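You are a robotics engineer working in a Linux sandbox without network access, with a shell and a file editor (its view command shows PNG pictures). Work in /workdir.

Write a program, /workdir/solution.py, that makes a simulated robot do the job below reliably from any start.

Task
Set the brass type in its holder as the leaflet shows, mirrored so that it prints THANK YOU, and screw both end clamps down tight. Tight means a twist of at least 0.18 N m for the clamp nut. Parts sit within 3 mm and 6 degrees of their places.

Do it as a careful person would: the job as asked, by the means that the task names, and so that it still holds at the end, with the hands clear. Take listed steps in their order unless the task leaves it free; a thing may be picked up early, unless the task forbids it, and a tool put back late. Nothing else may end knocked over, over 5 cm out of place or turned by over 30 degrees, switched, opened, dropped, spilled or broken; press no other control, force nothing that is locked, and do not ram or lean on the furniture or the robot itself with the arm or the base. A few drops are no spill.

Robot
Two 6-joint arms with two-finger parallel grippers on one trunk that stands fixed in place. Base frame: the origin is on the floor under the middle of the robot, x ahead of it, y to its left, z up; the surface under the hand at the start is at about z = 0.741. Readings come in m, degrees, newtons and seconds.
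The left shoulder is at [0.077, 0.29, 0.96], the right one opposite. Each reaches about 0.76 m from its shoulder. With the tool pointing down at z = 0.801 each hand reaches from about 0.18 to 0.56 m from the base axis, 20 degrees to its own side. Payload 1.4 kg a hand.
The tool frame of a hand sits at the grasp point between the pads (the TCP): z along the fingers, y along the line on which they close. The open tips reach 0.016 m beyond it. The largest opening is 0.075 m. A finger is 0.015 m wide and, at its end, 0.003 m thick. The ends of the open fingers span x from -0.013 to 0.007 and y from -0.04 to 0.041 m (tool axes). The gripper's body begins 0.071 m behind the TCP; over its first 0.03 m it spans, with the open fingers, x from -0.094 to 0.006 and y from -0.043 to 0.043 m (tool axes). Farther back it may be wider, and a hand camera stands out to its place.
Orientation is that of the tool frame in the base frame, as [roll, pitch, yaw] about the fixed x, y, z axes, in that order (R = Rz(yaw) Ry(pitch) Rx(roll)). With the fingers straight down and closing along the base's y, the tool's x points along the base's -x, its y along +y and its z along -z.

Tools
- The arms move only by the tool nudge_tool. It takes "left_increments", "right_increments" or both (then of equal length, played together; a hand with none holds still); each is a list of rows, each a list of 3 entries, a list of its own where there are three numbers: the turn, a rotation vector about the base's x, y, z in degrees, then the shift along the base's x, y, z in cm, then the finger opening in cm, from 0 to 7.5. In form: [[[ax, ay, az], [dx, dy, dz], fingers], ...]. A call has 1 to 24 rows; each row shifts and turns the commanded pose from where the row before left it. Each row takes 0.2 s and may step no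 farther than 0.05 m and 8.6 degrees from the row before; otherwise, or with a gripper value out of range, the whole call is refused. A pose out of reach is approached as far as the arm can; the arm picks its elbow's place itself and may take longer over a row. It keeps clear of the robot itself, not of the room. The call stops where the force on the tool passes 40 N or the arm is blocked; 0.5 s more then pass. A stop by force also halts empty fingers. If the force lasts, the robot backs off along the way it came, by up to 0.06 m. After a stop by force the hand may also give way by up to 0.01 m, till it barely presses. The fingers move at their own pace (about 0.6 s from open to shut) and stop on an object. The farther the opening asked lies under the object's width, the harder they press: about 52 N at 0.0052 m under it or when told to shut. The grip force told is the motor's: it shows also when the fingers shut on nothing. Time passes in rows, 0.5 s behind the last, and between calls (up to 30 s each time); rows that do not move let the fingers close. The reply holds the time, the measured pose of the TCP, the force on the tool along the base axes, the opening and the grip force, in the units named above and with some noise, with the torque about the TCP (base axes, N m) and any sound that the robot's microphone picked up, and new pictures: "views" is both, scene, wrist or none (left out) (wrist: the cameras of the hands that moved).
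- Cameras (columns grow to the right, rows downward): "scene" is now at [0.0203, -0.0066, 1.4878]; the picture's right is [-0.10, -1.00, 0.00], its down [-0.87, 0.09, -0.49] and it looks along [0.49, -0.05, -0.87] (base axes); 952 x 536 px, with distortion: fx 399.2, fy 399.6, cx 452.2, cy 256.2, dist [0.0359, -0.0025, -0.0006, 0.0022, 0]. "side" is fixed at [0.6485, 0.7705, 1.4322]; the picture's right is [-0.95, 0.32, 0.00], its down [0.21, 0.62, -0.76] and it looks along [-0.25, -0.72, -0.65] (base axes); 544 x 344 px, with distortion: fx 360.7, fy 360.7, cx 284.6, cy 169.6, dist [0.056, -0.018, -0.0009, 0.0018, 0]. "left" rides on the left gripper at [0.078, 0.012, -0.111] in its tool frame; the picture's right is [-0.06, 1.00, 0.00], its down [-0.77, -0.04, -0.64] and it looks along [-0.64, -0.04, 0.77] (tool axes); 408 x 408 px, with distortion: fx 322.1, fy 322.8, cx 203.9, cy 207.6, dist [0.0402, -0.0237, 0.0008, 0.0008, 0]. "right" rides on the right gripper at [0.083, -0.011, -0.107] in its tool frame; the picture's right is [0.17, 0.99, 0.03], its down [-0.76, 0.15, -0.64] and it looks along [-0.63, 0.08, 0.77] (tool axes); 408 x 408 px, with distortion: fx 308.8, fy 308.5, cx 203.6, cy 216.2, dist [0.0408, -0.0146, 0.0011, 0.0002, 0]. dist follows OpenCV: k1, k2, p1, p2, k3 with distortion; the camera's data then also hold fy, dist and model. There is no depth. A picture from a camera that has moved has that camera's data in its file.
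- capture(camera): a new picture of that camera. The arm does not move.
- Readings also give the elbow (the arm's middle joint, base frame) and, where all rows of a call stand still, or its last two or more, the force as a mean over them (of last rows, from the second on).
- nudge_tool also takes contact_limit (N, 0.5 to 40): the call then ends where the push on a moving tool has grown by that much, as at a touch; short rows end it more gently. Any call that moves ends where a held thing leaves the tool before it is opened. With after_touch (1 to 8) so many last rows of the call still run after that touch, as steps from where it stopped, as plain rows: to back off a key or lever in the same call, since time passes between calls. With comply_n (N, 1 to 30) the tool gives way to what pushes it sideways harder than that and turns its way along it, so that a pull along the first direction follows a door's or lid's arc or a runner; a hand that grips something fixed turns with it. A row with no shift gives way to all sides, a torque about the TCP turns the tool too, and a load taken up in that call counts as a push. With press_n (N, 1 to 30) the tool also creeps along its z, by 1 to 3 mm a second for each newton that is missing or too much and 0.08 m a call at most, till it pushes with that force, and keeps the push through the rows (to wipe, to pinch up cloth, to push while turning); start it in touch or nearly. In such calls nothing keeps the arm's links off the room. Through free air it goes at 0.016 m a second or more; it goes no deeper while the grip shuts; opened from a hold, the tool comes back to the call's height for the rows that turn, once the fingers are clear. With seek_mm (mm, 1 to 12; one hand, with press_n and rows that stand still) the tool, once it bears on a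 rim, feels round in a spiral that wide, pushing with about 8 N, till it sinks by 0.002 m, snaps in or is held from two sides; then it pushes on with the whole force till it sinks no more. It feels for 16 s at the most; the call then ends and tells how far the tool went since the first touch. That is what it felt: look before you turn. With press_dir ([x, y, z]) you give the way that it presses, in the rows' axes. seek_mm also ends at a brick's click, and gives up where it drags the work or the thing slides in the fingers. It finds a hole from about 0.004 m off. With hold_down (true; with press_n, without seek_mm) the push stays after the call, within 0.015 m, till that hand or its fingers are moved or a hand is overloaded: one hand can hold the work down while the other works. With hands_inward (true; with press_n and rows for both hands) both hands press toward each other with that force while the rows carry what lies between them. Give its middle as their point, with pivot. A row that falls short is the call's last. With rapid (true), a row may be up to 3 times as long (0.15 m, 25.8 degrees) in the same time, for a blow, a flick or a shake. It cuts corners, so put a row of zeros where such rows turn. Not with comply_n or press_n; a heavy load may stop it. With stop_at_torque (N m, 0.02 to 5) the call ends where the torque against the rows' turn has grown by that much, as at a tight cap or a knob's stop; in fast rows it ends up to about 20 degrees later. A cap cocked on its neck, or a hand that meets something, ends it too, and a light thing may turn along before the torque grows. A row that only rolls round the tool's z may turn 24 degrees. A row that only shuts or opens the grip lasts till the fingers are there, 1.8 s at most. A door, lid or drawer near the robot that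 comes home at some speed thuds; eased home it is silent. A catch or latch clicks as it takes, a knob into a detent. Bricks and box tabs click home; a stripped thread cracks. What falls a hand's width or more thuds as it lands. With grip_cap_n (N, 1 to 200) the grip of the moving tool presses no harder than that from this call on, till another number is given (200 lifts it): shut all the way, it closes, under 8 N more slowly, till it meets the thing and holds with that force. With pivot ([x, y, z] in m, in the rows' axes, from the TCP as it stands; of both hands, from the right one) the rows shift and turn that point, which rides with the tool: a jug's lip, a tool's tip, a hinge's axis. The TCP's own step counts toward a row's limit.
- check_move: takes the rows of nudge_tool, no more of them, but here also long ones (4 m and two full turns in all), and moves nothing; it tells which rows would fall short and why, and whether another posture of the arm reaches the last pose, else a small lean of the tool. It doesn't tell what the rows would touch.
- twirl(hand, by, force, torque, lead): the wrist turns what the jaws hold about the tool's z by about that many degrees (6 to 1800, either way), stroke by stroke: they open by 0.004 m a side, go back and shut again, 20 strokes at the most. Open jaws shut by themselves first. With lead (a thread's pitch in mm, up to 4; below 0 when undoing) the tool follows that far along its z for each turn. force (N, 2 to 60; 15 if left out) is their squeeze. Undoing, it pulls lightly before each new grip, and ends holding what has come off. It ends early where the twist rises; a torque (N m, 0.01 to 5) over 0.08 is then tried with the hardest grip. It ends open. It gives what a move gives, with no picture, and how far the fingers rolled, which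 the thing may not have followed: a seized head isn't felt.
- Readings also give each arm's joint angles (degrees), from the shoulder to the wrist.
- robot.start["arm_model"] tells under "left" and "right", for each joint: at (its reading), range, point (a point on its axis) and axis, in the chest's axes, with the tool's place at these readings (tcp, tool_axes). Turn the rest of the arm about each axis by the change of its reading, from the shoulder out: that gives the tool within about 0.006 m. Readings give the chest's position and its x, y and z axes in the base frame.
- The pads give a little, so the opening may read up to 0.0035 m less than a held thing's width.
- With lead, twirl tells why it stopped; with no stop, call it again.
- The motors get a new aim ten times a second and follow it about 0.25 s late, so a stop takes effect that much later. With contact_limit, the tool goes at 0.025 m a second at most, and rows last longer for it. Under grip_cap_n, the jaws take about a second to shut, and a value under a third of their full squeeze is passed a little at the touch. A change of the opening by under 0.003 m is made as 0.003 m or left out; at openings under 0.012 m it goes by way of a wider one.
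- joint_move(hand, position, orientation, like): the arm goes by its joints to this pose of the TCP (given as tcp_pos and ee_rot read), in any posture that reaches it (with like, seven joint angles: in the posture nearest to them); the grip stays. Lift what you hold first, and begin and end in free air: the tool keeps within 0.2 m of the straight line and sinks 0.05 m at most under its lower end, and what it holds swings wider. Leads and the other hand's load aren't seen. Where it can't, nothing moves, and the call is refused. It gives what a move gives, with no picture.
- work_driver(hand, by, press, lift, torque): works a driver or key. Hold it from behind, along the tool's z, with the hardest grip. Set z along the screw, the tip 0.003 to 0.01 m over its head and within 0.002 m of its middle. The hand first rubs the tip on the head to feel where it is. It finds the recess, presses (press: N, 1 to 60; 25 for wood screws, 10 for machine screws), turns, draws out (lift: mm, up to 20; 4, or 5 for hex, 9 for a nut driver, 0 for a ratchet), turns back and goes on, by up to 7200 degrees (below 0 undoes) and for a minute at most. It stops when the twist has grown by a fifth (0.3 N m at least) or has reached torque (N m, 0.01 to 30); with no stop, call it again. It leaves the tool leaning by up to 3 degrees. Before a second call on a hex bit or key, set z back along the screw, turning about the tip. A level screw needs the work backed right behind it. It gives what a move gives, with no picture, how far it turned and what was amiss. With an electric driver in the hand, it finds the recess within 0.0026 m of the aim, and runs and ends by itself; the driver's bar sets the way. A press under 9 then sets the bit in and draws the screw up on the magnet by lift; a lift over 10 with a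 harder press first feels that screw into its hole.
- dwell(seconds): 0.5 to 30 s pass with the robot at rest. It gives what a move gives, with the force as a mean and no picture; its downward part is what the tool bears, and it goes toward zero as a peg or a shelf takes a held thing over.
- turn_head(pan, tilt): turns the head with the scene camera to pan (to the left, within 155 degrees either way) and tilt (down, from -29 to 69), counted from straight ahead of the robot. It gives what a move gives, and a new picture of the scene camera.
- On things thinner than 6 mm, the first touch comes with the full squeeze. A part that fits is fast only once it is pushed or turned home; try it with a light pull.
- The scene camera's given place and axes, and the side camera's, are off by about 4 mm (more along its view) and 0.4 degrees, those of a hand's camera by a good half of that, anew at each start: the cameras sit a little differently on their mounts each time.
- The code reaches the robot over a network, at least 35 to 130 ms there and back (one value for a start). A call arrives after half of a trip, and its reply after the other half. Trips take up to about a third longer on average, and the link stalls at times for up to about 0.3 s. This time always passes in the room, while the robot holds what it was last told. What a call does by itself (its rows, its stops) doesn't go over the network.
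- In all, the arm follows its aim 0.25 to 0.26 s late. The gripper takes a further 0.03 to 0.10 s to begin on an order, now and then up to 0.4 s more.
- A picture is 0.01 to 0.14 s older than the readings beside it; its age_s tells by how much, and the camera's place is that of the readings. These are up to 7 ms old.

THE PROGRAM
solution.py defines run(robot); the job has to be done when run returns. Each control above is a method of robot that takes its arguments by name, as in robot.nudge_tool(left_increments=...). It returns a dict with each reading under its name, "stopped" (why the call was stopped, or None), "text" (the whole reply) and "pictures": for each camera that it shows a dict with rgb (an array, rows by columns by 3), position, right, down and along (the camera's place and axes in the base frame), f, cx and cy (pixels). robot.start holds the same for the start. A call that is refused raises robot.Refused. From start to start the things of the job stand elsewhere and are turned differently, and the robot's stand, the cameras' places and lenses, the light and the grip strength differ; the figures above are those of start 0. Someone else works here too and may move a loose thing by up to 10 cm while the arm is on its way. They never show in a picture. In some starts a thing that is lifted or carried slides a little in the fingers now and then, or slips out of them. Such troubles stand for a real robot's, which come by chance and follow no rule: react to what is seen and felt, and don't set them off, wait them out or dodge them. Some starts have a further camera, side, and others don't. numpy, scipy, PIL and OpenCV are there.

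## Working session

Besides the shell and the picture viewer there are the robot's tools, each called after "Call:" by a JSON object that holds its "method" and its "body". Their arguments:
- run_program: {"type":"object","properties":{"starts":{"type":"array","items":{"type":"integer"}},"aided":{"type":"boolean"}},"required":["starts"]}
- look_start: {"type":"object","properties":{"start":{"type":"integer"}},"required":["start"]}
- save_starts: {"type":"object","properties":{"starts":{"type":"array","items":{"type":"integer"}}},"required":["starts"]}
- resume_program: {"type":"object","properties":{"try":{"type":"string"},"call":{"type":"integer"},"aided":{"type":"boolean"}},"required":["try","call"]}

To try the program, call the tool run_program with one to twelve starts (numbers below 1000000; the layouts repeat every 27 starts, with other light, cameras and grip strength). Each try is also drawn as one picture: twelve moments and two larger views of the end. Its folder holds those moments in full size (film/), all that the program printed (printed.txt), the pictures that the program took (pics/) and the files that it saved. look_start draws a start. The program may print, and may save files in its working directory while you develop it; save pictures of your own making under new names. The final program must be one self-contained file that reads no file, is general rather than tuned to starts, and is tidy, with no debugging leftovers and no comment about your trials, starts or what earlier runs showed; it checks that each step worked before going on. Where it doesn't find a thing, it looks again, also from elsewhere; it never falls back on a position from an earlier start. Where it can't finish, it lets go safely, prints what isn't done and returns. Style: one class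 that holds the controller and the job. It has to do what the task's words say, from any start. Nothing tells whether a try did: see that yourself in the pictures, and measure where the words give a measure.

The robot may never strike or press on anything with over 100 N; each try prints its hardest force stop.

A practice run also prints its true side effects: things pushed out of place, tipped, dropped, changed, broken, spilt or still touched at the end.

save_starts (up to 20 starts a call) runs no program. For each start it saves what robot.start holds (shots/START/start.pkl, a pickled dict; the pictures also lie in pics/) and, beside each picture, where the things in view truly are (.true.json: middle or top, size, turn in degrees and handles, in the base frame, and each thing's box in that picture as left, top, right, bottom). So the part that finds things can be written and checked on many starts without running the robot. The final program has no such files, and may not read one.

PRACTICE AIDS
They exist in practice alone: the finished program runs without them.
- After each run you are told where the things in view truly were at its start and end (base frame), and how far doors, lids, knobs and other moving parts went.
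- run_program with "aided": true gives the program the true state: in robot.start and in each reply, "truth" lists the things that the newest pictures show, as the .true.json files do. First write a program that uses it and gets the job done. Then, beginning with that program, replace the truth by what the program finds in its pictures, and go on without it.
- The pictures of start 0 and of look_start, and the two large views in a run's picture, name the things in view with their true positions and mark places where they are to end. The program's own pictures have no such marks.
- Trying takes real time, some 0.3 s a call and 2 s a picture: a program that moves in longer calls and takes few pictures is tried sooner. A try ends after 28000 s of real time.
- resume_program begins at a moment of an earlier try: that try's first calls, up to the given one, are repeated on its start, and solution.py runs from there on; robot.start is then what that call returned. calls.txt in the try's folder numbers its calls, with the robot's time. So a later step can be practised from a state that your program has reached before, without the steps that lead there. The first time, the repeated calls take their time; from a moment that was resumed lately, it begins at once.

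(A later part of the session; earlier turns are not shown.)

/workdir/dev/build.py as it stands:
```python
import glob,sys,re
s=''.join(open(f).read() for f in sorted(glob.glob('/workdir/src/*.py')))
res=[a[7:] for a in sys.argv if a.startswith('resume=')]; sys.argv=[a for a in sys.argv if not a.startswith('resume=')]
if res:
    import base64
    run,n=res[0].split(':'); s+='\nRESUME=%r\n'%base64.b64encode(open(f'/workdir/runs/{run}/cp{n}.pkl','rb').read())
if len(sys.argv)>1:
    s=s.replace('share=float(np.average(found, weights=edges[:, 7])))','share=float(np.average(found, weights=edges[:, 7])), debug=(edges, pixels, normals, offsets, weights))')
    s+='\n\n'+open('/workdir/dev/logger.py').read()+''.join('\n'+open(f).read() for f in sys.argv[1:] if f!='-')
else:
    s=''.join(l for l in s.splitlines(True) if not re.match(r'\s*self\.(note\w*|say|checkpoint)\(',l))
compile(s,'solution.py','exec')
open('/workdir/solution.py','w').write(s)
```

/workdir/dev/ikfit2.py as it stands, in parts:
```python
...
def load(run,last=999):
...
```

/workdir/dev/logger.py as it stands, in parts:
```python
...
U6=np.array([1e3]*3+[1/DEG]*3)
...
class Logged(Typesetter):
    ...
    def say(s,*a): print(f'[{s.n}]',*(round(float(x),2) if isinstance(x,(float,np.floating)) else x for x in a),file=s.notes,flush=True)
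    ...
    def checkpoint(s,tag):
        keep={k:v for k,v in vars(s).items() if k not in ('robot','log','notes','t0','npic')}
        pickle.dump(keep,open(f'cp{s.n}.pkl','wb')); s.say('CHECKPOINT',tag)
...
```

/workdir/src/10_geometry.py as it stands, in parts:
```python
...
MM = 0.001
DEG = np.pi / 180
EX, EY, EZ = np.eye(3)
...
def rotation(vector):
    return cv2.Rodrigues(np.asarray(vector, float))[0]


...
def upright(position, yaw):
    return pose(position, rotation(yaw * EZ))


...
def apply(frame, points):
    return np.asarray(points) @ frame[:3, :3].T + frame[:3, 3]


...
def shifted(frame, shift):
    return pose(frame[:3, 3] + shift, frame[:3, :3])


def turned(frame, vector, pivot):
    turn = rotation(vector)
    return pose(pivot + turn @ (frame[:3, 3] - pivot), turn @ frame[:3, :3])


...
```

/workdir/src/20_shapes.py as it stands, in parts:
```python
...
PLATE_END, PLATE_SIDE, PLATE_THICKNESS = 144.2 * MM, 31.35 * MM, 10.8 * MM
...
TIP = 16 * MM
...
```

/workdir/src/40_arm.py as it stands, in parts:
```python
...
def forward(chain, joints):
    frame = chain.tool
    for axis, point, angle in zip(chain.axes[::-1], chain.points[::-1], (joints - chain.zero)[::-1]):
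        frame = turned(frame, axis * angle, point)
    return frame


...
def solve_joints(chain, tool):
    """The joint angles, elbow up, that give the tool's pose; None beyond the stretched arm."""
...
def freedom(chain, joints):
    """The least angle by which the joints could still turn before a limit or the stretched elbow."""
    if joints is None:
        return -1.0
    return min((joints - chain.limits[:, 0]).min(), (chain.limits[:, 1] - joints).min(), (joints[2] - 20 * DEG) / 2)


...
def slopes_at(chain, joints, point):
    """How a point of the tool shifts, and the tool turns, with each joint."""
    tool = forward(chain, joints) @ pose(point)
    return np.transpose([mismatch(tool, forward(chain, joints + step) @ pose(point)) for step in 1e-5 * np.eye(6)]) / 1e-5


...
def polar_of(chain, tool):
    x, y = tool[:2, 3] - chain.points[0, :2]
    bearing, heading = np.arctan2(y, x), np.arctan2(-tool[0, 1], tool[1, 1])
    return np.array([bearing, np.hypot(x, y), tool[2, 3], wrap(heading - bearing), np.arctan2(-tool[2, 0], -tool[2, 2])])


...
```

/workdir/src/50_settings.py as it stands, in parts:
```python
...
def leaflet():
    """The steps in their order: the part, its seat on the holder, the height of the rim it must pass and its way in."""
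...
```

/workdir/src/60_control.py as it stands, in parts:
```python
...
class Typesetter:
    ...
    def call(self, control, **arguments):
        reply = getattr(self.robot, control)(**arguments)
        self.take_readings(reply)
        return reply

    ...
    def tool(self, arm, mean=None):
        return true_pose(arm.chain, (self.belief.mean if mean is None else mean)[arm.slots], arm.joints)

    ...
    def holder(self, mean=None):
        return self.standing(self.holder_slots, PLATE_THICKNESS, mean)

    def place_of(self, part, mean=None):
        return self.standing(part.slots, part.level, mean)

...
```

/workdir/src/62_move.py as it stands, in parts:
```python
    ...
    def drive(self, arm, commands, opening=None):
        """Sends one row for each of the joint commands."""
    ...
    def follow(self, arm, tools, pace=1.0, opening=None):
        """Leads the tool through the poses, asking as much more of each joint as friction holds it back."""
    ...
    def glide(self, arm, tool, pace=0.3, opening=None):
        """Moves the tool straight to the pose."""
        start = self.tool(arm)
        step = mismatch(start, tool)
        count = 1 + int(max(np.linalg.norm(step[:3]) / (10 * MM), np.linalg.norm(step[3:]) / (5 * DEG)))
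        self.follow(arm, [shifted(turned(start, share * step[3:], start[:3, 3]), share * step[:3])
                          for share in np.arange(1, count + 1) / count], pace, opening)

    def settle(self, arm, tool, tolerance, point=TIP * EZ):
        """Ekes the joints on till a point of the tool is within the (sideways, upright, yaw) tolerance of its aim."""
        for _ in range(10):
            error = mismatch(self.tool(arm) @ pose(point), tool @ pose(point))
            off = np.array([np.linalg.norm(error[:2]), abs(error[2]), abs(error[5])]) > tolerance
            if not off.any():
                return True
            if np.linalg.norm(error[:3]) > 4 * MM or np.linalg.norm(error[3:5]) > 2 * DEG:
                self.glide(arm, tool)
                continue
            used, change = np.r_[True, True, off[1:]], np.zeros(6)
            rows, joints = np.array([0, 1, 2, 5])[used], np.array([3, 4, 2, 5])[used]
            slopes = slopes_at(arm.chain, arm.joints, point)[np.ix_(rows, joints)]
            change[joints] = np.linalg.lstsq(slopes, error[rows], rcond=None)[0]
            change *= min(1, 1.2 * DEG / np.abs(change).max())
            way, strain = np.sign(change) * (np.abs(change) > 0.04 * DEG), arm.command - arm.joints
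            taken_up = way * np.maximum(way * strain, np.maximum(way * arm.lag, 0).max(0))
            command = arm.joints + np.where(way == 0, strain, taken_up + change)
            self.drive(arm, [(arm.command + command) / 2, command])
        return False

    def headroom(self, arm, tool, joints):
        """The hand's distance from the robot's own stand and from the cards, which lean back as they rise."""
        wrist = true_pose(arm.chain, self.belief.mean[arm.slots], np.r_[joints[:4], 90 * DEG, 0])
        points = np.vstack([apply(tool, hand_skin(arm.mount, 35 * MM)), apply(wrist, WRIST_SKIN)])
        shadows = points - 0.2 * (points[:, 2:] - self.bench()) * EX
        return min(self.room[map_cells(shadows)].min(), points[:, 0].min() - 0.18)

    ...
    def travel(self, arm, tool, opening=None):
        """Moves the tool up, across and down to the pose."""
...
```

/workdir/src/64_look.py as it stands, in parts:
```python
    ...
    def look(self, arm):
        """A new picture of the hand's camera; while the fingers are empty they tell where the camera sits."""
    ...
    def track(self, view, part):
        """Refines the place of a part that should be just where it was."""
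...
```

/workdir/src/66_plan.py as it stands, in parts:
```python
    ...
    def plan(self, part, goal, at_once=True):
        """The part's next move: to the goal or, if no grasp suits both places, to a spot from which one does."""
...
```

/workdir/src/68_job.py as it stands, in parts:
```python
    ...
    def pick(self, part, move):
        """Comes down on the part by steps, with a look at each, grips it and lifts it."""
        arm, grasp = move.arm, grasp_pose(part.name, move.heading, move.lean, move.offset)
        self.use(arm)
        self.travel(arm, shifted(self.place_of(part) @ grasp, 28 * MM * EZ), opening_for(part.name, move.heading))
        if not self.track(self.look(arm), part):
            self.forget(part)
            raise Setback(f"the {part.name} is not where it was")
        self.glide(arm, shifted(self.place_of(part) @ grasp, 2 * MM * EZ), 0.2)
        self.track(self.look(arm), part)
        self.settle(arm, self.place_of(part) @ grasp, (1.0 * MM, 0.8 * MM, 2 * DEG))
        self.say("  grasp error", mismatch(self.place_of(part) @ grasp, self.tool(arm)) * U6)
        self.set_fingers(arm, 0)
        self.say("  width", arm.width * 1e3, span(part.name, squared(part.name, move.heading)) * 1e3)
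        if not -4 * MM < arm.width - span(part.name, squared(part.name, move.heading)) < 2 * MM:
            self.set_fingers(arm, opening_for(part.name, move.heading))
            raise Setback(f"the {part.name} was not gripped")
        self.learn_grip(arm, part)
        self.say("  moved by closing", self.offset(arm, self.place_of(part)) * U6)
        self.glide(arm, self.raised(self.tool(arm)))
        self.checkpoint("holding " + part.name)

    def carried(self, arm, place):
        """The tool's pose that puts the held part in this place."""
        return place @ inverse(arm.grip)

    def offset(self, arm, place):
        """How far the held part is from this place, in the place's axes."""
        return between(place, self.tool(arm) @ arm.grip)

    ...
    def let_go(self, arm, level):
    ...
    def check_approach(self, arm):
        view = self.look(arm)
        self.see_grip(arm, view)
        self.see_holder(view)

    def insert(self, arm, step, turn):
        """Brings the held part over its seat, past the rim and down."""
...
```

Call:
{"method": "resume_program", "body": {"try": "018_start2", "call": 68, "aided": true}}

```text
start 2: the program ran to its end; ended at 132 s after 5 calls; force stops 0; side effects: type clamp is still touched; picture: runs/023_start2/film.png
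truly, at the start (base frame, m): letter t type middle [0.328, -0.044, 0.753], turned 154.0 degrees; letter h type middle [0.581, 0.067, 0.753], turned 82.0 degrees; letter a type middle [0.425, -0.025, 0.753], turned -116.0 degrees; letter n type middle [0.61, -0.333, 0.753], turned -32.0 degrees; letter k type middle [0.437, -0.252, 0.753], turned -79.0 degrees; heart type middle [0.556, -0.146, 0.753], turned 53.0 degrees; letter y type middle [0.403, 0.05, 0.753], turned -108.0 degrees; letter o type middle [0.335, 0.004, 0.753], turned 135.0 degrees; letter u type middle [0.625, -0.171, 0.753], turned 36.0 degrees; end clamp middle [0.348, -0.296, 0.747], turned 103.0 degrees; end clamp middle [0.505, 0.29, 0.747], turned 108.0 degrees; clamp nut middle [0.607, -0.396, 0.747], turned 67.0 degrees; clamp nut middle [0.529, -0.283, 0.747], turned -168.0 degrees
truly, at the end (base frame, m): letter t type middle [0.328, -0.044, 0.753], turned 154.0 degrees; letter h type middle [0.581, 0.067, 0.753], turned 82.0 degrees; letter a type middle [0.425, -0.025, 0.753], turned -116.0 degrees; letter n type middle [0.61, -0.333, 0.753], turned -32.0 degrees; letter k type middle [0.437, -0.252, 0.753], turned -79.0 degrees; heart type middle [0.556, -0.146, 0.753], turned 53.0 degrees; letter y type middle [0.403, 0.05, 0.753], turned -108.0 degrees; letter o type middle [0.335, 0.004, 0.753], turned 135.0 degrees; letter u type middle [0.625, -0.171, 0.753], turned 36.0 degrees; end clamp middle [0.482, -0.148, 0.759], turned -90.0 degrees; end clamp middle [0.505, 0.29, 0.747], turned 108.0 degrees; clamp nut middle [0.607, -0.396, 0.747], turned 67.0 degrees; clamp nut middle [0.529, -0.283, 0.747], turned -168.0 degrees; proof card middle [0.767, -0.226, 0.848],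 turned -94.0 degrees
t: 130.4
left_tcp_pos: [0.3006, 0.4699, 0.9978]
left_ee_rot: [179.8, -0.8, -149.7]
left_force: [0.3, 0.0, 0.1]
left_mean force: [3.66, 1.71, 1.55]
left_wrist_torque: [0.02, 0.01, 0.0]
left_width: 0.0499
left_finger_force: 0.1
left_joint angles: [-34.4, 15.5, 0.0, 83.0, 82.3, 90.3, -4.1]
left_elbow: [0.135, 0.3509, 1.214]
right_tcp_pos: [0.4819, -0.1577, 0.7744]
right_ee_rot: [-179.2, 16.4, -91.1]
right_force: [-0.1, 0.3, 0.5]
right_mean force: [-3.23, -0.77, 8.89]
right_wrist_torque: [-0.09, 0.07, -0.02]
right_width: 0.0202
right_finger_force: 49.7
right_joint angles: [18.2, 46.7, 0.0, 85.7, 41.3, 74.8, -69.8]
right_elbow: [0.262, -0.2341, 1.1408]
right joints allow a turn about the tool's z of: [190.0, -40.0]
the right tool went since the first touch: [0.0021, 0.0008, -0.0172]
chest position: [-0.0, -0.0, 0.9601]
chest axes: [[1.0, 0.0, 0.0], [0.0, 1.0, 0.0], [0.0, 0.0, 1.0]]
head pan, 
calls 73 pics 3 t 132 real 14 cpu 0
```

```bash
cd /workdir; cat runs/023_start2/notes.txt; tail -n 6 runs/023_start2/calls.txt; python3 - <<'E'
import pickle
L=pickle.load(open('/workdir/runs/023_start2/log.pkl','rb'))
print(L[3]['r']['text'][850:]); print(L[3]['r'].keys())
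E
```

```text
[68] start [-0.4 -2.1 28.3 -0.3 -0.1  0.4] [18.9 25.1 45.8 71.  14.8]
[70]     fit grip 1.00 50 [-0.4 -0.  -0.4  0.1  0.2 -0. ]
[70]     fit holder 0.95 118 [-0.   0.2  0.1 -0.5  0.1  0. ]
[70] hover [ 1.3 -1.9 17.3 -0.7 -0.3  0.4] [-2.9  0.   0.6]
[71] sought [-0.2  0.   0.5 -1.3  0.2 -0. ] [-0.1  0.3  0.5] stopped in row 4 (right hand): it sank and bears again, or is held from two sides; the commanded pose is now the measured one
[72]     fit grip 0.86 50 [-0.3 -0.  -0.3  0.1  0.5  0.1]
[72]     fit holder 0.95 88 [-0.4  0.4  1.  -0.3  0.2 -0.1]
[72] seen [ 0.  -0.2  0.1 -1.3  0.2  0. ]
[73] still [ 0.  -0.1  0.1 -1.3  0.2  0.1] [0.1 0.6 0.6] None
68 118.2 s capture
69 119.7 s nudge_tool
70 119.8 s capture
71 130.4 s nudge_tool
72 130.5 s capture
73 131.5 s nudge_tool
0.0], [0.0, 1.0, 0.0], [0.0, 0.0, 1.0]]
head pan, tilt: [0.0, 58.1]
stopped in row 4 (right hand): it sank and bears again, or is held from two sides; the commanded pose is now the measured one
dict_keys(['stopped', 'text', 't', 'left_tcp_pos', 'left_ee_rot', 'left_force', 'left_mean force', 'left_wrist_torque', 'left_width', 'left_finger_force', 'left_joint angles', 'left_elbow', 'right_tcp_pos', 'right_ee_rot', 'right_force', 'right_mean force', 'right_wrist_torque', 'right_width', 'right_finger_force', 'right_joint angles', 'right_elbow', "right joints allow a turn about the tool's z of", 'the right tool went since the first touch', 'chest position', 'chest axes', 'head pan, tilt', 'stopped in row 4 (right hand)', 'truth', 'pictures'])
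```

```bash
cd /workdir; cat > dev/e7.py <<'E'
class E7(Logged):
    def work(s):
        arm=[a for a in s.arms if a.held][0]; step=leaflet()[0]
        def aim(x,y,height): return s.holder() @ shifted(step.seat, (x, y, height))
        foot=lambda: arm.grip[:3,3]
        off=lambda: s.offset(arm,aim(0,0,0))*U6
        for x,y,p in ((0,0,8),(2,0,8),(-2,0,8),(0,2,8),(0,-2,8),(2,2,4),(-2,-2,4),(1,-1,4),(-1,1,4),(0,0,4)):
            s.glide(arm, s.carried(arm, aim(x*MM,y*MM, 45 * MM)), 0.3)
            s.glide(arm, s.carried(arm, aim(x*MM,y*MM, step.rim + 1 * MM)), 0.15)
            s.say('hover',x,y,p,off(),arm.force); t=s.t
            r=s.call('nudge_tool',**{arm.hand+'_increments':[[[0,0,0],[0,0,0],0]]*2},press_n=p,seek_mm=5,press_dir=[0,0,-1])
            arm.command=solve_joints(arm.chain,arm.reading)
            s.say('sought',off(),s.t-t,r['stopped'][:60],r.get('the right tool went since the first touch'),r['right_mean force'])
            s.check_approach(arm)
            if (x,y,p)!=(0,0,4): s.glide(arm, shifted(s.tool(arm),25*MM*EZ), 0.15)
        s.let_go(arm, PLATE_THICKNESS + step.seat[2, 3]); s.checkpoint('clamp set')
JOB=E7
E
python3 dev/build.py dev/e7.py resume=018_start2:68
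```

```text
(no output)
```

Call:
{"method": "resume_program", "body": {"try": "018_start2", "call": 68, "aided": true}}

```text
start 2: the program ran to its end; ended at 141 s after 3 calls; force stops 0; side effects: type clamp is still touched; picture: runs/024_start2/film.png
truly, at the start (base frame, m): letter t type middle [0.328, -0.044, 0.753], turned 154.0 degrees; letter h type middle [0.581, 0.067, 0.753], turned 82.0 degrees; letter a type middle [0.425, -0.025, 0.753], turned -116.0 degrees; letter n type middle [0.61, -0.333, 0.753], turned -32.0 degrees; letter k type middle [0.437, -0.252, 0.753], turned -79.0 degrees; heart type middle [0.556, -0.146, 0.753], turned 53.0 degrees; letter y type middle [0.403, 0.05, 0.753], turned -108.0 degrees; letter o type middle [0.335, 0.004, 0.753], turned 135.0 degrees; letter u type middle [0.625, -0.171, 0.753], turned 36.0 degrees; end clamp middle [0.348, -0.296, 0.747], turned 103.0 degrees; end clamp middle [0.505, 0.29, 0.747], turned 108.0 degrees; clamp nut middle [0.607, -0.396, 0.747], turned 67.0 degrees; clamp nut middle [0.529, -0.283, 0.747], turned -168.0 degrees
truly, at the end (base frame, m): letter t type middle [0.328, -0.044, 0.753], turned 154.0 degrees; letter h type middle [0.581, 0.067, 0.753], turned 82.0 degrees; letter a type middle [0.425, -0.025, 0.753], turned -116.0 degrees; letter n type middle [0.61, -0.333, 0.753], turned -32.0 degrees; letter k type middle [0.437, -0.252, 0.753], turned -79.0 degrees; heart type middle [0.556, -0.146, 0.753], turned 53.0 degrees; letter y type middle [0.403, 0.05, 0.753], turned -108.0 degrees; letter o type middle [0.335, 0.004, 0.753], turned 135.0 degrees; letter u type middle [0.625, -0.171, 0.753], turned 36.0 degrees; end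 clamp middle [0.482, -0.148, 0.759], turned -92.0 degrees; end clamp middle [0.505, 0.29, 0.747], turned 108.0 degrees; clamp nut middle [0.529, -0.283, 0.747], turned -168.0 degrees; proof card middle [0.767, -0.226, 0.848], turned -94.0 degrees
Traceback (most recent call last):
  File "solution.py", line 1536, in run
    try: j.work()
         ~~~~~~^^
  File "solution.py", line 1552, in work
    s.say('sought',off(),s.t-t,r['stopped'][:60],r.get('the right tool went since the first touch'),r['right_mean force'])
                               ~~~~~~~~~~~~^^^^^
TypeError: 'NoneType' object is not subscriptable

calls 71 pics 1 t 140 real 22 cpu 0
```

```bash
cd /workdir; cat runs/024_start2/notes.txt | grep -v 'fit holder'
```

```text
[70] hover 0 0 8 [ 0.9 -1.  18.6 -0.4 -0.1 -0.1] [-0.7 -0.4  1.6]
```

```bash
cd /workdir; python3 - <<'E'
import pickle
L=pickle.load(open('/workdir/runs/024_start2/log.pkl','rb'))
print(L[2]['r']['t']); print(L[3]['r']['text'][340:])
E
sed -i "s/r\['stopped'\]\[:60\]/str(r['stopped'])[:60]/" dev/e7.py; python3 dev/build.py dev/e7.py resume=018_start2:68
```

```text
121.7
4794, -0.1545, 0.7731]
right_ee_rot: [-175.9, 17.1, -91.2]
right_force: [-4.6, -3.5, 9.9]
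right_mean force: [-1.66, -0.72, 9.51]
right_wrist_torque: [0.27, 0.05, 0.14]
right_width: 0.0202
right_finger_force: 49.8
right_joint angles: [18.9, 43.9, 0.0, 91.6, 34.5, 75.5, -68.1]
right_elbow: [0.2518, -0.2339, 1.15]
right joints allow a turn about the tool's z of: [190.0, -50.0]
the right tool went since the first touch: [-0.0006, 0.0002, -0.0004]
chest position: [-0.0002, -0.0, 0.9601]
chest axes: [[1.0, 0.0, 0.0002], [0.0, 1.0, 0.0], [-0.0002, 0.0, 1.0]]
head pan, tilt: [0.0, 58.1]
```

Call:
{"method": "resume_program", "body": {"try": "018_start2", "call": 68, "aided": true}}

```text
start 2: the program ran to its end; ended at 359 s after 53 calls; force stops 0; side effects: none; picture: runs/025_start2/film.png
truly, at the start (base frame, m): letter t type middle [0.328, -0.044, 0.753], turned 154.0 degrees; letter h type middle [0.581, 0.067, 0.753], turned 82.0 degrees; letter a type middle [0.425, -0.025, 0.753], turned -116.0 degrees; letter n type middle [0.61, -0.333, 0.753], turned -32.0 degrees; letter k type middle [0.437, -0.252, 0.753], turned -79.0 degrees; heart type middle [0.556, -0.146, 0.753], turned 53.0 degrees; letter y type middle [0.403, 0.05, 0.753], turned -108.0 degrees; letter o type middle [0.335, 0.004, 0.753], turned 135.0 degrees; letter u type middle [0.625, -0.171, 0.753], turned 36.0 degrees; end clamp middle [0.348, -0.296, 0.747], turned 103.0 degrees; end clamp middle [0.505, 0.29, 0.747], turned 108.0 degrees; clamp nut middle [0.607, -0.396, 0.747], turned 67.0 degrees; clamp nut middle [0.529, -0.283, 0.747], turned -168.0 degrees
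truly, at the end (base frame, m): letter t type middle [0.328, -0.044, 0.753], turned 154.0 degrees; letter h type middle [0.581, 0.067, 0.753], turned 82.0 degrees; letter a type middle [0.425, -0.025, 0.753], turned -116.0 degrees; letter k type middle [0.437, -0.252, 0.753], turned -79.0 degrees; heart type middle [0.556, -0.146, 0.753], turned 53.0 degrees; letter y type middle [0.403, 0.05, 0.753], turned -108.0 degrees; letter o type middle [0.335, 0.004, 0.753], turned 135.0 degrees; letter u type middle [0.625, -0.171, 0.753], turned 36.0 degrees; end clamp middle [0.477, -0.146, 0.764], turned -106.0 degrees; end clamp middle [0.505, 0.29, 0.747], turned 108.0 degrees; clamp nut middle [0.529, -0.283, 0.747], turned -168.0 degrees; proof card middle [0.767, -0.226, 0.848], turned -94.0 degrees
calls 121 pics 12 t 359 real 253 cpu 1
```

```bash
cd /workdir; cat runs/025_start2/notes.txt | grep -v 'fit holder'
```

```text
[70] hover 0 0 8 [ 0.2 -0.2 16.8 -0.1 -0.1 -0. ] [3.5 1.5 0.6]
[71] sought [-0.7  0.1 -1.6  1.9  0.7 -1.4] 18.7 None [-0.0006, 0.0001, -0.0004] [-1.77, -0.73, 9.46]
[72]     fit grip 0.82 50 [-0.3 -0.1 -0.  -0.  -0.1 -0. ]
[75] hover 2 0 8 [-1.1  1.3 17.1  0.4  0.1  0.1] [ 1.7 -0.2  7.7]
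[76] sought [-3.8  0.2 15.7  2.9  0.1 -0.2] 16.7 None [-0.0004, 0.0002, 0.0] [-1.1, -0.49, 10.02]
[77]     fit grip 0.98 50 [-0.3 -0.1  0.2 -0.  -0.1 -0.2]
[80] hover -2 0 8 [ -3.3 -16.6   7.6  -4.2  -0.3  -0. ] [ 4.6  0.6 10.1]
[81] sought [ -2.9 -17.1   6.4  -5.4   1.3  -0.9] 16.7 None [-0.0001, -0.0002, -0.001] [-1.77, -0.65, 10.17]
[82]     fit grip 0.94 49 [-0.3 -0.   0.3  0.   2.6 -0. ]
[82]    SLID [-0.3 -0.   0.3  0.   2.6 -0. ]
[85] hover 0 2 8 [ 11.1 -14.5  10.8  -3.   -2.2  -0.4] [-2.2 -1.1  4.2]
[86] sought [ 10.4 -16.    7.   -6.5  -2.5  -1. ] 17.4 None [-0.0005, 0.0, -0.0029] [-5.67, -1.79, 10.08]
[87]     fit grip 0.90 48 [-0.7 -0.   0.1  0.1  5.6 -0. ]
[87]    SLID [-0.7 -0.   0.1  0.1  5.6 -0. ]
[90] hover 0 -2 8 [  9.8 -14.4   9.9  -2.7  -1.1   0.7] [-5.  -0.2  8.2]
[91] sought [  8.9 -14.6   7.9  -0.5  -1.2  -0.5] 16.9 None [-0.0008, 0.0007, -0.0014] [-8.32, -1.86, 10.57]
[92]     fit grip 0.92 48 [-0.6 -0.  -0.4  0.1  2.7  0. ]
[92]    SLID [-0.6 -0.  -0.4  0.1  2.7  0. ]
[95] hover 2 2 4 [ 4.7 -9.8 16.3 -2.5 -0.9 -1.1] [-12.4  -2.3   2.7]
[96] sought [  4.4 -10.5  12.3   7.8  -1.2  -1.5] 17.2 None [-0.0034, 0.0009, -0.0033] [-5.63, -1.12, 6.87]
[97]     fit grip 0.94 48 [ 0.1 -0.   0.2 -0.  -0.  -0. ]
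[100] hover -2 -2 4 [-23.7  35.4  19.9   7.5   5.3   1.4] [ 0.7 -0.4 -0.2]
[101] sought [-23.1  32.8   1.9  11.2   5.5   1.9] 18.7 None [-0.0001, -0.0005, 0.0006] [-0.87, 0.16, 6.16]
[102]     fit grip 0.98 48 [-0.1 -0.  -0.1  0.  -0.  -0.1]
[105] hover 1 -1 4 [-1.8 -3.1 21.2 -0.5  0.4 -0.8] [-3.7 -1.7 -0.3]
[106] sought [-3.8  1.  16.6  3.4  0.5 -1. ] 18.2 None [0.0002, 0.0, 0.0002] [-1.16, 0.27, 6.09]
[107]     fit grip 1.00 48 [-0.1 -0.  -0.1 -0.1 -0.1 -0.1]
[110] hover -1 1 4 [ -3.6 -12.8  14.   -2.9   0.2  -0.4] [-5.9 -0.8  7.1]
[111] sought [ -5.4 -13.6  13.6  -1.6  -0.4  -0.4] 16.8 None [-0.0004, 0.0001, -0.0004] [-1.94, 0.71, 6.62]
[112]     fit grip 0.90 48 [-0.2 -0.  -0.3 -0.  -0.2 -0. ]
[115] hover 0 0 4 [-1.3 -2.5 16.3 -0.9 -0.2  0.2] [0.1 0.7 9.6]
[116] sought [-2.1 -2.8 15.9  1.9 -0.4 -0.2] 16.8 None [-0.0001, 0.0, -0.0002] [-0.74, 0.47, 6.6]
[117]     fit grip 0.96 48 [-0.1  0.   0.2 -0.1 -0.2 -0.1]
[119] TEXT right hand out of reach, approached as far as the arm can: row 1 (row 1: the arm can't take that pose from this posture; short by 0.0 m and 3.0 degrees)
[121]     fit track clamp 0.51 71 [-0.6 -4.1 -0.3 -0.1  0.3 -1.3]
[121] CHECKPOINT clamp set
```

```bash
cd /workdir; cat > dev/e8.py <<'E'
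class E8(Logged):
    def jm(s,arm,q):
        tool=forward(arm.chain,q); t=s.t; q0=solve_joints(arm.chain,arm.reading)
        try: r=s.call("joint_move", hand=arm.hand, position=tool[:3, 3].tolist(), orientation=Rotation.from_matrix(tool[:3, :3]).as_euler("xyz", degrees=True).tolist(), like=np.insert(q/DEG,2,0).tolist())
        except s.robot.Refused as e: s.say('REFUSED',str(e)[:200]); return
        arm.command=q; q1=solve_joints(arm.chain,arm.reading)
        with np.printoptions(precision=2): s.say(s.t-t,'dq',(q1-q0)/DEG,'lag',(q-q1)/DEG,s.off()[:3],r['stopped'])
    def work(s):
        arm=[a for a in s.arms if a.held][0]; step=leaflet()[0]
        def aim(x,y,height): return s.holder() @ shifted(step.seat, (x, y, height))
        s.off=lambda: s.offset(arm,aim(0,0,0))*U6
        s.jm(arm,arm.command)
        for j,d,n in ((1,.15,5),(3,.15,6),(3,-.15,8),(4,.15,6),(1,.15,14)):
            s.say('joint',j+1,d)
            for k in range(n): s.jm(arm,arm.command+np.eye(6)[j]*d*DEG)
JOB=E8
E
python3 dev/build.py dev/e8.py resume=018_start2:68
```

```text
(no output)
```

Call:
{"method": "resume_program", "body": {"try": "018_start2", "call": 68, "aided": true}}

```text
start 2: the program ran to its end; ended at 149 s after 40 calls; force stops 0; side effects: type clamp is still touched; picture: runs/026_start2/film.png
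truly, at the start (base frame, m): letter t type middle [0.328, -0.044, 0.753], turned 154.0 degrees; letter h type middle [0.581, 0.067, 0.753], turned 82.0 degrees; letter a type middle [0.425, -0.025, 0.753], turned -116.0 degrees; letter n type middle [0.61, -0.333, 0.753], turned -32.0 degrees; letter k type middle [0.437, -0.252, 0.753], turned -79.0 degrees; heart type middle [0.556, -0.146, 0.753], turned 53.0 degrees; letter y type middle [0.403, 0.05, 0.753], turned -108.0 degrees; letter o type middle [0.335, 0.004, 0.753], turned 135.0 degrees; letter u type middle [0.625, -0.171, 0.753], turned 36.0 degrees; end clamp middle [0.348, -0.296, 0.747], turned 103.0 degrees; end clamp middle [0.505, 0.29, 0.747], turned 108.0 degrees; clamp nut middle [0.607, -0.396, 0.747], turned 67.0 degrees; clamp nut middle [0.529, -0.283, 0.747], turned -168.0 degrees
truly, at the end (base frame, m): letter t type middle [0.328, -0.044, 0.753], turned 154.0 degrees; letter h type middle [0.581, 0.067, 0.753], turned 82.0 degrees; letter a type middle [0.425, -0.025, 0.753], turned -116.0 degrees; letter n type middle [0.61, -0.333, 0.753], turned -32.0 degrees; letter k type middle [0.437, -0.252, 0.753], turned -79.0 degrees; heart type middle [0.556, -0.146, 0.753], turned 53.0 degrees; letter y type middle [0.403, 0.05, 0.753], turned -108.0 degrees; letter o type middle [0.335, 0.004, 0.753], turned 135.0 degrees; letter u type middle [0.625, -0.171, 0.753], turned 36.0 degrees; end clamp middle [0.476, -0.149, 0.776], turned -90.0 degrees; end clamp middle [0.505, 0.29, 0.747], turned 108.0 degrees; clamp nut middle [0.529, -0.283, 0.747], turned -168.0 degrees; proof card middle [0.767, -0.226, 0.848], turned -94.0 degrees
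calls 108 pics 1 t 149 real 27 cpu 1
```

```bash
cd /workdir; cat runs/026_start2/notes.txt
```

```text
[69] 0.8 dq [ 0.    0.05 -0.08  0.03  0.    0.  ] lag [ 0.15  0.57  0.43 -0.64 -0.3  -0.21] [-0.54 -1.9  28.34] None
[69] joint 2 0.15
[70] 0.8 dq [ 0.03  0.15  0.14 -0.29  0.    0.03] lag [ 0.12  0.57  0.29 -0.34 -0.31 -0.24] [-0.73 -1.98 26.74] None
[71] 0.8 dq [-0.04  0.13  0.14 -0.06 -0.07 -0.09] lag [ 0.16  0.59  0.15 -0.28 -0.23 -0.15] [-0.61 -2.95 25.27] None
[72] 0.7 dq [ 0.07 -0.01  0.49 -0.47  0.1   0.06] lag [ 0.09  0.75 -0.34  0.19 -0.34 -0.21] [-0.17 -3.88 23.38] None
[73] 0.8 dq [-0.04  0.17 -0.11  0.15 -0.07 -0.09] lag [ 0.12  0.73 -0.23  0.04 -0.26 -0.13] [-0.23 -4.34 22.61] None
[74] 0.7 dq [-0.02  0.16  0.03 -0.09 -0.04 -0.04] lag [ 0.14  0.72 -0.25  0.13 -0.23 -0.09] [-0.24 -4.62 21.32] None
[74] joint 4 0.15
[75] 0.8 dq [-0.01 -0.02  0.    0.02 -0.   -0.01] lag [ 0.15  0.73 -0.26  0.26 -0.23 -0.07] [-0.23 -4.65 21.43] None
[76] 0.9 dq [ 0.02  0.23 -0.11  0.38  0.04  0.08] lag [ 0.13  0.51 -0.15  0.03 -0.27 -0.15] [ 0.49 -6.34 20.22] None
[77] 0.8 dq [ 0.04 -0.07  0.13 -0.17  0.04  0.06] lag [ 0.1   0.58 -0.28  0.35 -0.31 -0.22] [ 0.56 -6.21 20.2 ] None
[78] 0.7 dq [-0.03 -0.   -0.02  0.03 -0.   -0.03] lag [ 0.13  0.58 -0.26  0.47 -0.3  -0.19] [ 0.55 -6.18 20.3 ] None
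[79] 0.8 dq [-0.05  0.15  0.03  0.59 -0.06 -0.24] lag [ 0.17  0.43 -0.28  0.03 -0.25  0.05] [ 1.48 -9.2  19.14] None
[80] 0.7 dq [ 0.01 -0.   -0.02  0.02  0.    0.01] lag [ 0.16  0.43 -0.27  0.16 -0.25  0.04] [ 1.47 -9.16 19.24] None
[80] joint 4 -0.15
[81] 0.8 dq [0. 0. 0. 0. 0. 0.] lag [ 0.16  0.43 -0.27  0.01 -0.25  0.04] [ 1.47 -9.16 19.24] None
[82] 0.8 dq [-0.02  0.09 -0.03  0.05 -0.04 -0.04] lag [ 0.18  0.35 -0.23 -0.19 -0.21  0.08] [ 1.45 -9.44 18.75] None
[83] 0.7 dq [-0.01 -0.07  0.11 -0.26 -0.03  0.05] lag [ 0.19  0.42 -0.34 -0.07 -0.18  0.04] [ 1.12 -8.8  18.81] None
[84] 0.8 dq [ 0.02  0.03 -0.03  0.03  0.1   0.02] lag [ 0.17  0.39 -0.31 -0.25 -0.28  0.02] [ 1.44 -8.73 18.72] None
[85] 0.8 dq [ 0.01  0.15 -0.13  0.07 -0.03 -0.01] lag [ 0.15  0.23 -0.18 -0.47 -0.25  0.03] [ 1.33 -8.74 18.13] None
[86] 0.7 dq [-0.02 -0.02 -0.04 -0.56  0.    0.04] lag [ 0.18  0.25 -0.14 -0.06 -0.25 -0.01] [ 0.37 -5.97 18.41] None
[87] 0.8 dq [-0.01  0.    0.02 -0.02 -0.   -0.01] lag [ 0.19  0.25 -0.16 -0.19 -0.25  0.01] [ 0.38 -6.   18.31] None
[88] 0.7 dq [ 0.04  0.02  0.02 -0.05  0.    0.04] lag [ 0.15  0.23 -0.18 -0.29 -0.25 -0.04] [ 0.39 -6.   18.11] None
[88] joint 5 0.15
[89] 0.8 dq [-0.04 -0.01 -0.01  0.03 -0.   -0.04] lag [ 0.19  0.24 -0.17 -0.32 -0.1   0.01] [ 0.38 -6.   18.21] None
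[90] 0.8 dq [ 0.02 -0.01  0.01  0.02 -0.01 -0.09] lag [ 0.17  0.24 -0.18 -0.34  0.06  0.09] [ 0.4  -6.06 18.21] None
[91] 0.7 dq [-0.05  0.01  0.01 -0.01 -0.01 -0.06] lag [ 0.23  0.24 -0.19 -0.33  0.21  0.15] [ 0.41 -6.1  18.12] None
[92] 0.8 dq [ 0.01 -0.05 -0.02 -0.33  0.03  0.01] lag [ 0.22  0.29 -0.17  0.    0.33  0.14] [-0.1  -4.34 18.54] None
[93] 0.7 dq [ 0.06 -0.01  0.02 -0.02  0.32  0.05] lag [ 0.16  0.3  -0.19  0.02  0.16  0.09] [ 0.92 -4.06 18.55] None
[94] 0.8 dq [-0.    0.04 -0.02 -0.02 -0.   -0.  ] lag [ 0.17  0.26 -0.17  0.03  0.31  0.09] [ 0.89 -3.97 18.35] None
[94] joint 2 0.15
[95] 0.7 dq [ 0.    0.01  0.01 -0.02  0.    0.  ] lag [ 0.17  0.4  -0.18  0.05  0.31  0.09] [ 0.89 -3.97 18.25] None
[96] 0.8 dq [-0.    0.14 -0.05  0.34  0.06 -0.02] lag [ 0.17  0.41 -0.13 -0.29  0.25  0.11] [ 1.66 -5.49 17.43] None
[97] 0.7 dq [ 0.   -0.03  0.09 -0.15  0.03  0.03] lag [ 0.17  0.59 -0.21 -0.14  0.21  0.08] [ 1.69 -5.25 17.31] None
[98] 1.0 dq [-0.01 -0.02  0.    0.02 -0.   -0.01] lag [ 0.18  0.75 -0.22 -0.15  0.22  0.09] [ 1.7  -5.28 17.41] None
[99] 0.8 dq [ 0.03  0.01  0.03 -0.05  0.    0.03] lag [ 0.15  0.89 -0.24 -0.11  0.21  0.06] [ 1.71 -5.31 17.21] None
[100] 0.7 dq [-0.02  0.01 -0.02  0.02 -0.   -0.02] lag [ 0.17  1.03 -0.22 -0.12  0.21  0.08] [ 1.69 -5.25 17.21] None
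[101] 0.8 dq [ 0.01  0.01 -0.01  0.    0.    0.01] lag [ 0.15  1.17 -0.21 -0.12  0.21  0.07] [ 1.68 -5.22 17.21] None
[102] 0.7 dq [-0.05  0.11 -0.12  0.1  -0.03  0.02] lag [ 0.21  1.22 -0.09 -0.22  0.24  0.04] [ 1.6  -5.29 16.92] None
[103] 0.8 dq [ 0.05 -0.   -0.03  0.04 -0.   -0.05] lag [ 0.15  1.37 -0.06 -0.26  0.25  0.09] [ 1.58 -5.25 17.02] None
[104] 0.8 dq [-0.04  0.01  0.02 -0.04  0.01  0.06] lag [ 0.19  1.51 -0.08 -0.22  0.24  0.03] [ 1.59 -5.25 16.92] None
[105] 0.7 dq [ 0.01  0.01 -0.01  0.    0.    0.01] lag [ 0.18  1.65 -0.07 -0.23  0.24  0.02] [ 1.58 -5.22 16.92] None
[106] 0.8 dq [-0.02  0.14 -0.21  0.27 -0.07 -0.06] lag [ 0.2   1.66  0.15 -0.5   0.31  0.08] [ 1.46 -5.52 16.75] None
[107] 0.7 dq [ 0.01  0.02 -0.   -0.02  0.    0.01] lag [ 0.19  1.8   0.15 -0.48  0.31  0.07] [ 1.45 -5.49 16.65] None
[108] 0.8 dq [ 0.09  0.13 -0.23  0.24  0.16  0.05] lag [ 0.09  1.81  0.38 -0.72  0.14  0.02] [ 1.97 -5.39 16.58] None
```

```bash
cd /workdir; python3 - <<'E'
import re
s=open('src/62_move.py').read()
a=s.index('    def settle('); b=s.index('    def headroom(')
s=s[:a]+'''    def lower(self, arm, tool, point=TIP * EZ):
        """Lets the tool down to the pose by small steps, steering a point of it; False if something bears it sooner."""
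        outward = rotation(polar_of(arm.chain, tool)[0] * EZ)
        way, heights = np.sign(arm.command - arm.joints - arm.lag.mean(0))[4], []
        while len(heights) < 5 or heights[-5] - heights[-1] > 1.2 * MM:
            radial, sideways, rise = (apply(tool, point) - apply(self.tool(arm), point)) @ outward
            self.say("     lower", -np.array([radial, sideways, rise]) * 1e3, (arm.command - arm.joints) / DEG)
            if rise > -0.8 * MM:
                return True
            slopes, command = outward.T @ slopes_at(arm.chain, arm.joints, point)[:3], arm.command.copy()
            if abs(sideways) > 0.3 * MM:
                change = np.clip(0.7 * sideways / slopes[1, 4], -0.4 * DEG, 0.4 * DEG)
                command[4] += change + (np.sign(change) - way) * 0.15 * DEG
                way = np.sign(change)
            push = np.clip(0.6 * radial, -0.6 * MM, 0.5 * MM)
            if abs(radial) > 1 * MM:
                command[3], push = command[3] + 1.4 * push / slopes[0, 3], 0
            command = solve_joints(arm.chain, shifted(forward(arm.chain, command), outward @ [push, 0, -1.4 * MM]))
            if freedom(arm.chain, command) < 0:
                break
            self.drive(arm, [command] * 2)
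            heights.append(apply(self.tool(arm), point)[2])
        return False

'''+s[b:]
open('src/62_move.py','w').write(s)
s=open('src/68_job.py').read()
s=s.replace('''        self.glide(arm, shifted(self.place_of(part) @ grasp, 2 * MM * EZ), 0.2)
        self.track(self.look(arm), part)
        self.settle(arm, self.place_of(part) @ grasp, (1.0 * MM, 0.8 * MM, 2 * DEG))
''','''        self.glide(arm, shifted(self.place_of(part) @ grasp, 5 * MM * EZ), 0.2)
        self.track(self.look(arm), part)
        self.lower(arm, self.place_of(part) @ grasp)
''')
open('src/68_job.py','w').write(s)
E
cat > dev/e9.py <<'E'
class E9(Logged):
    def work(s):
        arm=[a for a in s.arms if a.held][0]; step=leaflet()[0]
        def aim(height): return s.holder() @ shifted(step.seat, (0, 0, height))
        foot=lambda: arm.grip[:3,3]
        off=lambda: s.offset(arm,aim(0))*U6
        for k in range(14):
            s.glide(arm, s.carried(arm, aim(step.rim + 7 * MM)), 0.15)
            ok=s.lower(arm, s.carried(arm, aim(step.rim - 5 * MM)), foot())
            s.say('PECK',ok,off(),arm.force)
            if ok and k>7: break
            s.follow(arm, [shifted(s.tool(arm),8*MM*EZ), s.carried(arm, aim(step.rim + 18 * MM))], 0.15)
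        s.glide(arm, s.carried(arm, aim(2*MM)), 0.1)
        s.lower(arm, s.carried(arm, aim(-3*MM)), foot()); s.say('DOWN',off())
        s.let_go(arm, PLATE_THICKNESS + step.seat[2, 3]); s.checkpoint('clamp set')
        step=leaflet()[1]; goal=s.holder()@step.seat
        part,move=min([(p,m) for p in s.parts if p.name=='nut' for m in [s.plan(p,goal)] if m],key=lambda c:c[1].effort)
        s.say("MOVE", part.name, move.arm.hand, move.heading / DEG, move.lean / DEG, move.offset * 1e3, move.final, move.effort)
        s.pick(part,move); s.turn=move.turn
        s.travel(arm, s.carried(arm, aim(20*MM)@upright(0,move.turn))); s.check_approach(arm); s.checkpoint('nut above')
JOB=E9
E
python3 dev/build.py dev/e9.py resume=018_start2:68
```

```text
(no output)
```

Call:
{"method": "resume_program", "body": {"try": "018_start2", "call": 68, "aided": true}}

```text
start 2: the program ran to its end; ended at 265 s after 122 calls; force stops 0; side effects: type nut is still touched; picture: runs/027_start2/film.png
truly, at the start (base frame, m): letter t type middle [0.328, -0.044, 0.753], turned 154.0 degrees; letter h type middle [0.581, 0.067, 0.753], turned 82.0 degrees; letter a type middle [0.425, -0.025, 0.753], turned -116.0 degrees; letter n type middle [0.61, -0.333, 0.753], turned -32.0 degrees; letter k type middle [0.437, -0.252, 0.753], turned -79.0 degrees; heart type middle [0.556, -0.146, 0.753], turned 53.0 degrees; letter y type middle [0.403, 0.05, 0.753], turned -108.0 degrees; letter o type middle [0.335, 0.004, 0.753], turned 135.0 degrees; letter u type middle [0.625, -0.171, 0.753], turned 36.0 degrees; end clamp middle [0.348, -0.296, 0.747], turned 103.0 degrees; end clamp middle [0.505, 0.29, 0.747], turned 108.0 degrees; clamp nut middle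 [0.607, -0.396, 0.747], turned 67.0 degrees; clamp nut middle [0.529, -0.283, 0.747], turned -168.0 degrees
truly, at the end (base frame, m): letter t type middle [0.328, -0.044, 0.753], turned 154.0 degrees; letter h type middle [0.581, 0.067, 0.753], turned 82.0 degrees; letter a type middle [0.425, -0.025, 0.753], turned -116.0 degrees; letter n type middle [0.61, -0.333, 0.753], turned -32.0 degrees; letter k type middle [0.437, -0.252, 0.753], turned -79.0 degrees; heart type middle [0.556, -0.146, 0.753], turned 53.0 degrees; letter y type middle [0.403, 0.05, 0.753], turned -108.0 degrees; letter o type middle [0.335, 0.004, 0.753], turned 135.0 degrees; letter u type middle [0.625, -0.171, 0.753], turned 36.0 degrees; end clamp middle [0.482, -0.148, 0.759], turned -90.0 degrees; end clamp middle [0.505, 0.29, 0.747], turned 108.0 degrees; clamp nut middle [0.481, -0.159, 0.789], turned 102.0 degrees; proof card middle [0.767, -0.226, 0.848], turned -94.0 degrees
calls 190 pics 6 t 264 real 137 cpu 4
```

```bash
cd /workdir; cat > dev/notes.py <<'E'
# notes.py run [a [b]] [full] : compact view of notes
import sys,re,glob
run=glob.glob('/workdir/runs/'+sys.argv[1]+'*')[0] if '_' not in sys.argv[1] else '/workdir/runs/'+sys.argv[1]
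nums=[int(a) for a in sys.argv[2:] if a.isdigit()]; a=nums[0] if nums else 0; b=nums[1] if len(nums)>1 else 1e9
buf=[]
def flush():
    if buf: print('     lower',' | '.join(buf if 'low' in sys.argv else buf[:1]+[f'..{len(buf)}..']+buf[-1:])); buf.clear()
for l in open(run+'/notes.txt'):
    m=re.match(r'\[(\d+)\]',l)
    if m and not a<=int(m[1])<=b: continue
    m=re.match(r'\[\d+\]\s+lower \[(.*?)\]',l)
    if m and 'full' not in sys.argv: buf.append(' '.join(m[1].split())); continue
    if ' fit ' in l and 'fit' not in sys.argv: continue
    flush(); print(re.sub(r'(?<=\S) +',' ',l),end='')
flush()
E
python3 dev/notes.py 027 low
```

```text
     lower -2.2 1. 10.4 | -1.3 0.1 9. | 0. -0.3 7.6 | 0.3 -0.4 6.8 | 0.4 -0.5 5.9 | -0.6 -0.4 3.7 | -0.5 -0.3 2. | -0.1 -0.4 1.4 | -0.5 -0.2 -1.7
[77] PECK True [ 0.4 -0.4 11.5 -0.4 0.1 -0.2] [-0.6 -0.4 1.3]
     lower -1.5 -0.2 10.2 | -2.3 -0.2 7.9 | -0.5 -0.5 6.3 | 0.5 -0.5 5.7 | 0.7 -0.3 5.1 | -0.3 0.1 3.9 | -0.1 0.2 2.4 | 0.1 0.2 1.9 | 0.5 0.1 -0.2
[87] PECK True [-0.3 0.4 13. -0. 0.3 0.2] [0.1 0.3 1. ]
     lower -1.1 -1.6 11.1 | -0.8 -1. 9.6 | -1.2 -1.1 7.6 | -1.9 -0.5 4.7 | 0.5 0.9 4.4 | 0.7 0.8 3.7 | 0.3 0.3 1.5 | 0.2 0.1 0.2
[96] PECK True [-0.2 0.2 13.4 -0.1 0.3 -0.4] [0.9 0.4 1. ]
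     lower -0.3 -1.8 11.6 | -3.6 -0.4 6.1 | -3.7 -0.4 6. | -4.1 -0.6 4.3 | -1.1 -0.7 4.3 | 0.2 -0.4 3.6 | 1.1 -0.2 2.8 | 0.7 -0.3 1.5 | 0.5 -0.3 -0.
[106] PECK True [ 0.1 0.6 13.2 0.4 0.3 0.1] [0.7 0.4 1.3]
     lower -2.6 -1. 10.1 | -2.3 -1. 8.2 | -1.6 -0.8 7.5 | -0.5 1.1 5.7 | -0.3 0.9 4.3 | -0.1 -0.2 3. | 0.3 -0.3 3. | 0.5 -0.2 0.5
[115] PECK True [ 0. 0.5 13.7 -0. 0.2 -0.3] [-0.4 -0.6 0.9]
     lower -0.2 -1.1 12.3 | -1.3 -0.5 9.3 | -2.3 -0.3 6.2 | -2.2 -0.3 5.8 | -2.9 -0.4 4.3 | -2.9 -0.4 4.2 | 0.8 -0.3 4.5 | 0.8 -0.2 1.8 | 1.1 -0.3 0.5
[125] PECK True [-0.1 1.1 13.7 0.5 -0.1 0.2] [2.9 1. 0.1]
     lower -1.8 0.6 11.2 | -2.6 0.6 7.8 | -3.1 -0.3 6.1 | -2.9 0.4 4.4 | -0.1 -0. 4.3 | 0.1 -0. 3.2 | 0.8 0.1 2.8 | 0.7 0.1 1.5 | 0.5 0. 0.2
[135] PECK True [-0.2 0.4 13.4 0.4 0. -0.2] [-0.1 0. 1.4]
     lower -1.5 0. 10.4 | -2.8 -0. 6.5 | -1.9 0.1 6.3 | -1.8 0.1 5.9 | -2.3 -0.1 4.2 | 1.8 -0.1 3.9 | 0.7 0. 2.6 | 0.2 -0.1 1.4 | 0.6 -0.1 0.3
[145] PECK True [-0.1 0.6 13.5 0.5 0. 0.3] [ 0.8 -0.9 0.3]
     lower -1.2 0.7 12.3 | -2.7 0.7 9.1 | -1.9 0.5 6.6 | -1.9 -0.2 6.2 | -1.1 -0.3 4. | -1.1 -0.4 4.1 | -0.9 -0. 4.1 | -1. -0. 4.
[155] PECK False [ 0.4 -0.9 17. -0.1 -0.2 -0.3] [-0.9 0.3 4.4]
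     lower -0.8 0.8 13.1 | -1.8 0.1 9. | -2.1 -0.1 7.8 | -0.4 -0.3 4.8 | -0.1 -0.3 4.4 | 0. 0.2 3.1 | 0.1 0.2 2. | 0.3 0.3 -0.
[164] PECK True [-0.4 0.2 13.2 -0.2 0.1 0.3] [-0.9 0. -1. ]
     lower 0.2 -0.7 5.1 | 0.4 -0.6 3.9 | 0.4 -0.6 3.7 | 0.4 -0.6 3.7 | 0.5 -0.3 3.6
[170] DOWN [ 0.2 0.5 0.5 0.2 0.1 -0.1]
[174] CHECKPOINT clamp set
[174] MOVE nut right 15.0 15.0 0.0 True 0.46
     lower -1.5 0.6 4.3 | -1.5 0.6 3.8 | 1.4 0.9 3.3 | 1. 1. 1.9 | -0.3 0.2 0.1
[184] grasp error [-0.3 0.3 0.1 -0.3 -0.3 -0.3]
[185] width 24.6 25.4
[186] moved by closing [ 0. -0.1 0. -0.4 -0.1 0. ]
[187] CHECKPOINT holding nut
[190] CHECKPOINT nut above
```

```bash
cd /workdir; cat > dev/e10.py <<'E'
class E10(Logged):
    def work(s):
        arm=[a for a in s.arms if a.held][0]; step=leaflet()[1]
        def aim(height,t=0): return s.holder() @ shifted(step.seat, (0, 0, height))@upright(0,s.turn+t*DEG)
        foot=lambda: arm.grip[:3,3]
        off=lambda: s.offset(arm,aim(0))*U6
        s.say('polar',polar_of(arm.chain,s.tool(arm))/DEG,arm.joints/DEG,arm.chain.limits.T/DEG)
        s.glide(arm, s.carried(arm, aim(step.rim + 20 * MM,60)), 0.5)
        s.glide(arm, s.carried(arm, aim(step.rim + 7 * MM,60)), 0.15)
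        s.check_approach(arm)
        for k in range(6):
            ok=s.lower(arm, s.carried(arm, aim(-2 * MM,60)), foot())
            s.say('PECK',ok,off(),arm.force)
            if off()[2]<4.5: break
            s.check_approach(arm)
            if k==5: break
            s.follow(arm, [shifted(s.tool(arm),8*MM*EZ), s.carried(arm, aim(step.rim + 18 * MM,60))], 0.15)
            s.glide(arm, s.carried(arm, aim(step.rim + 7 * MM,60)), 0.15)
        s.check_approach(arm); s.checkpoint('on')
        C=forward(arm.chain,arm.command); pivot=apply(C,foot())
        for k in range(1,13):
            s.drive(arm,[solve_joints(arm.chain,turned(C,-a*DEG*EZ,pivot)) for a in (10*k-5,10*k,10*k)])
            s.say('turn',10*k,off(),arm.force,arm.torque*100)
        s.check_approach(arm); s.checkpoint('turned')
JOB=E10
E
python3 dev/build.py dev/e10.py resume=027_start2:190
```

```text
(no output)
```

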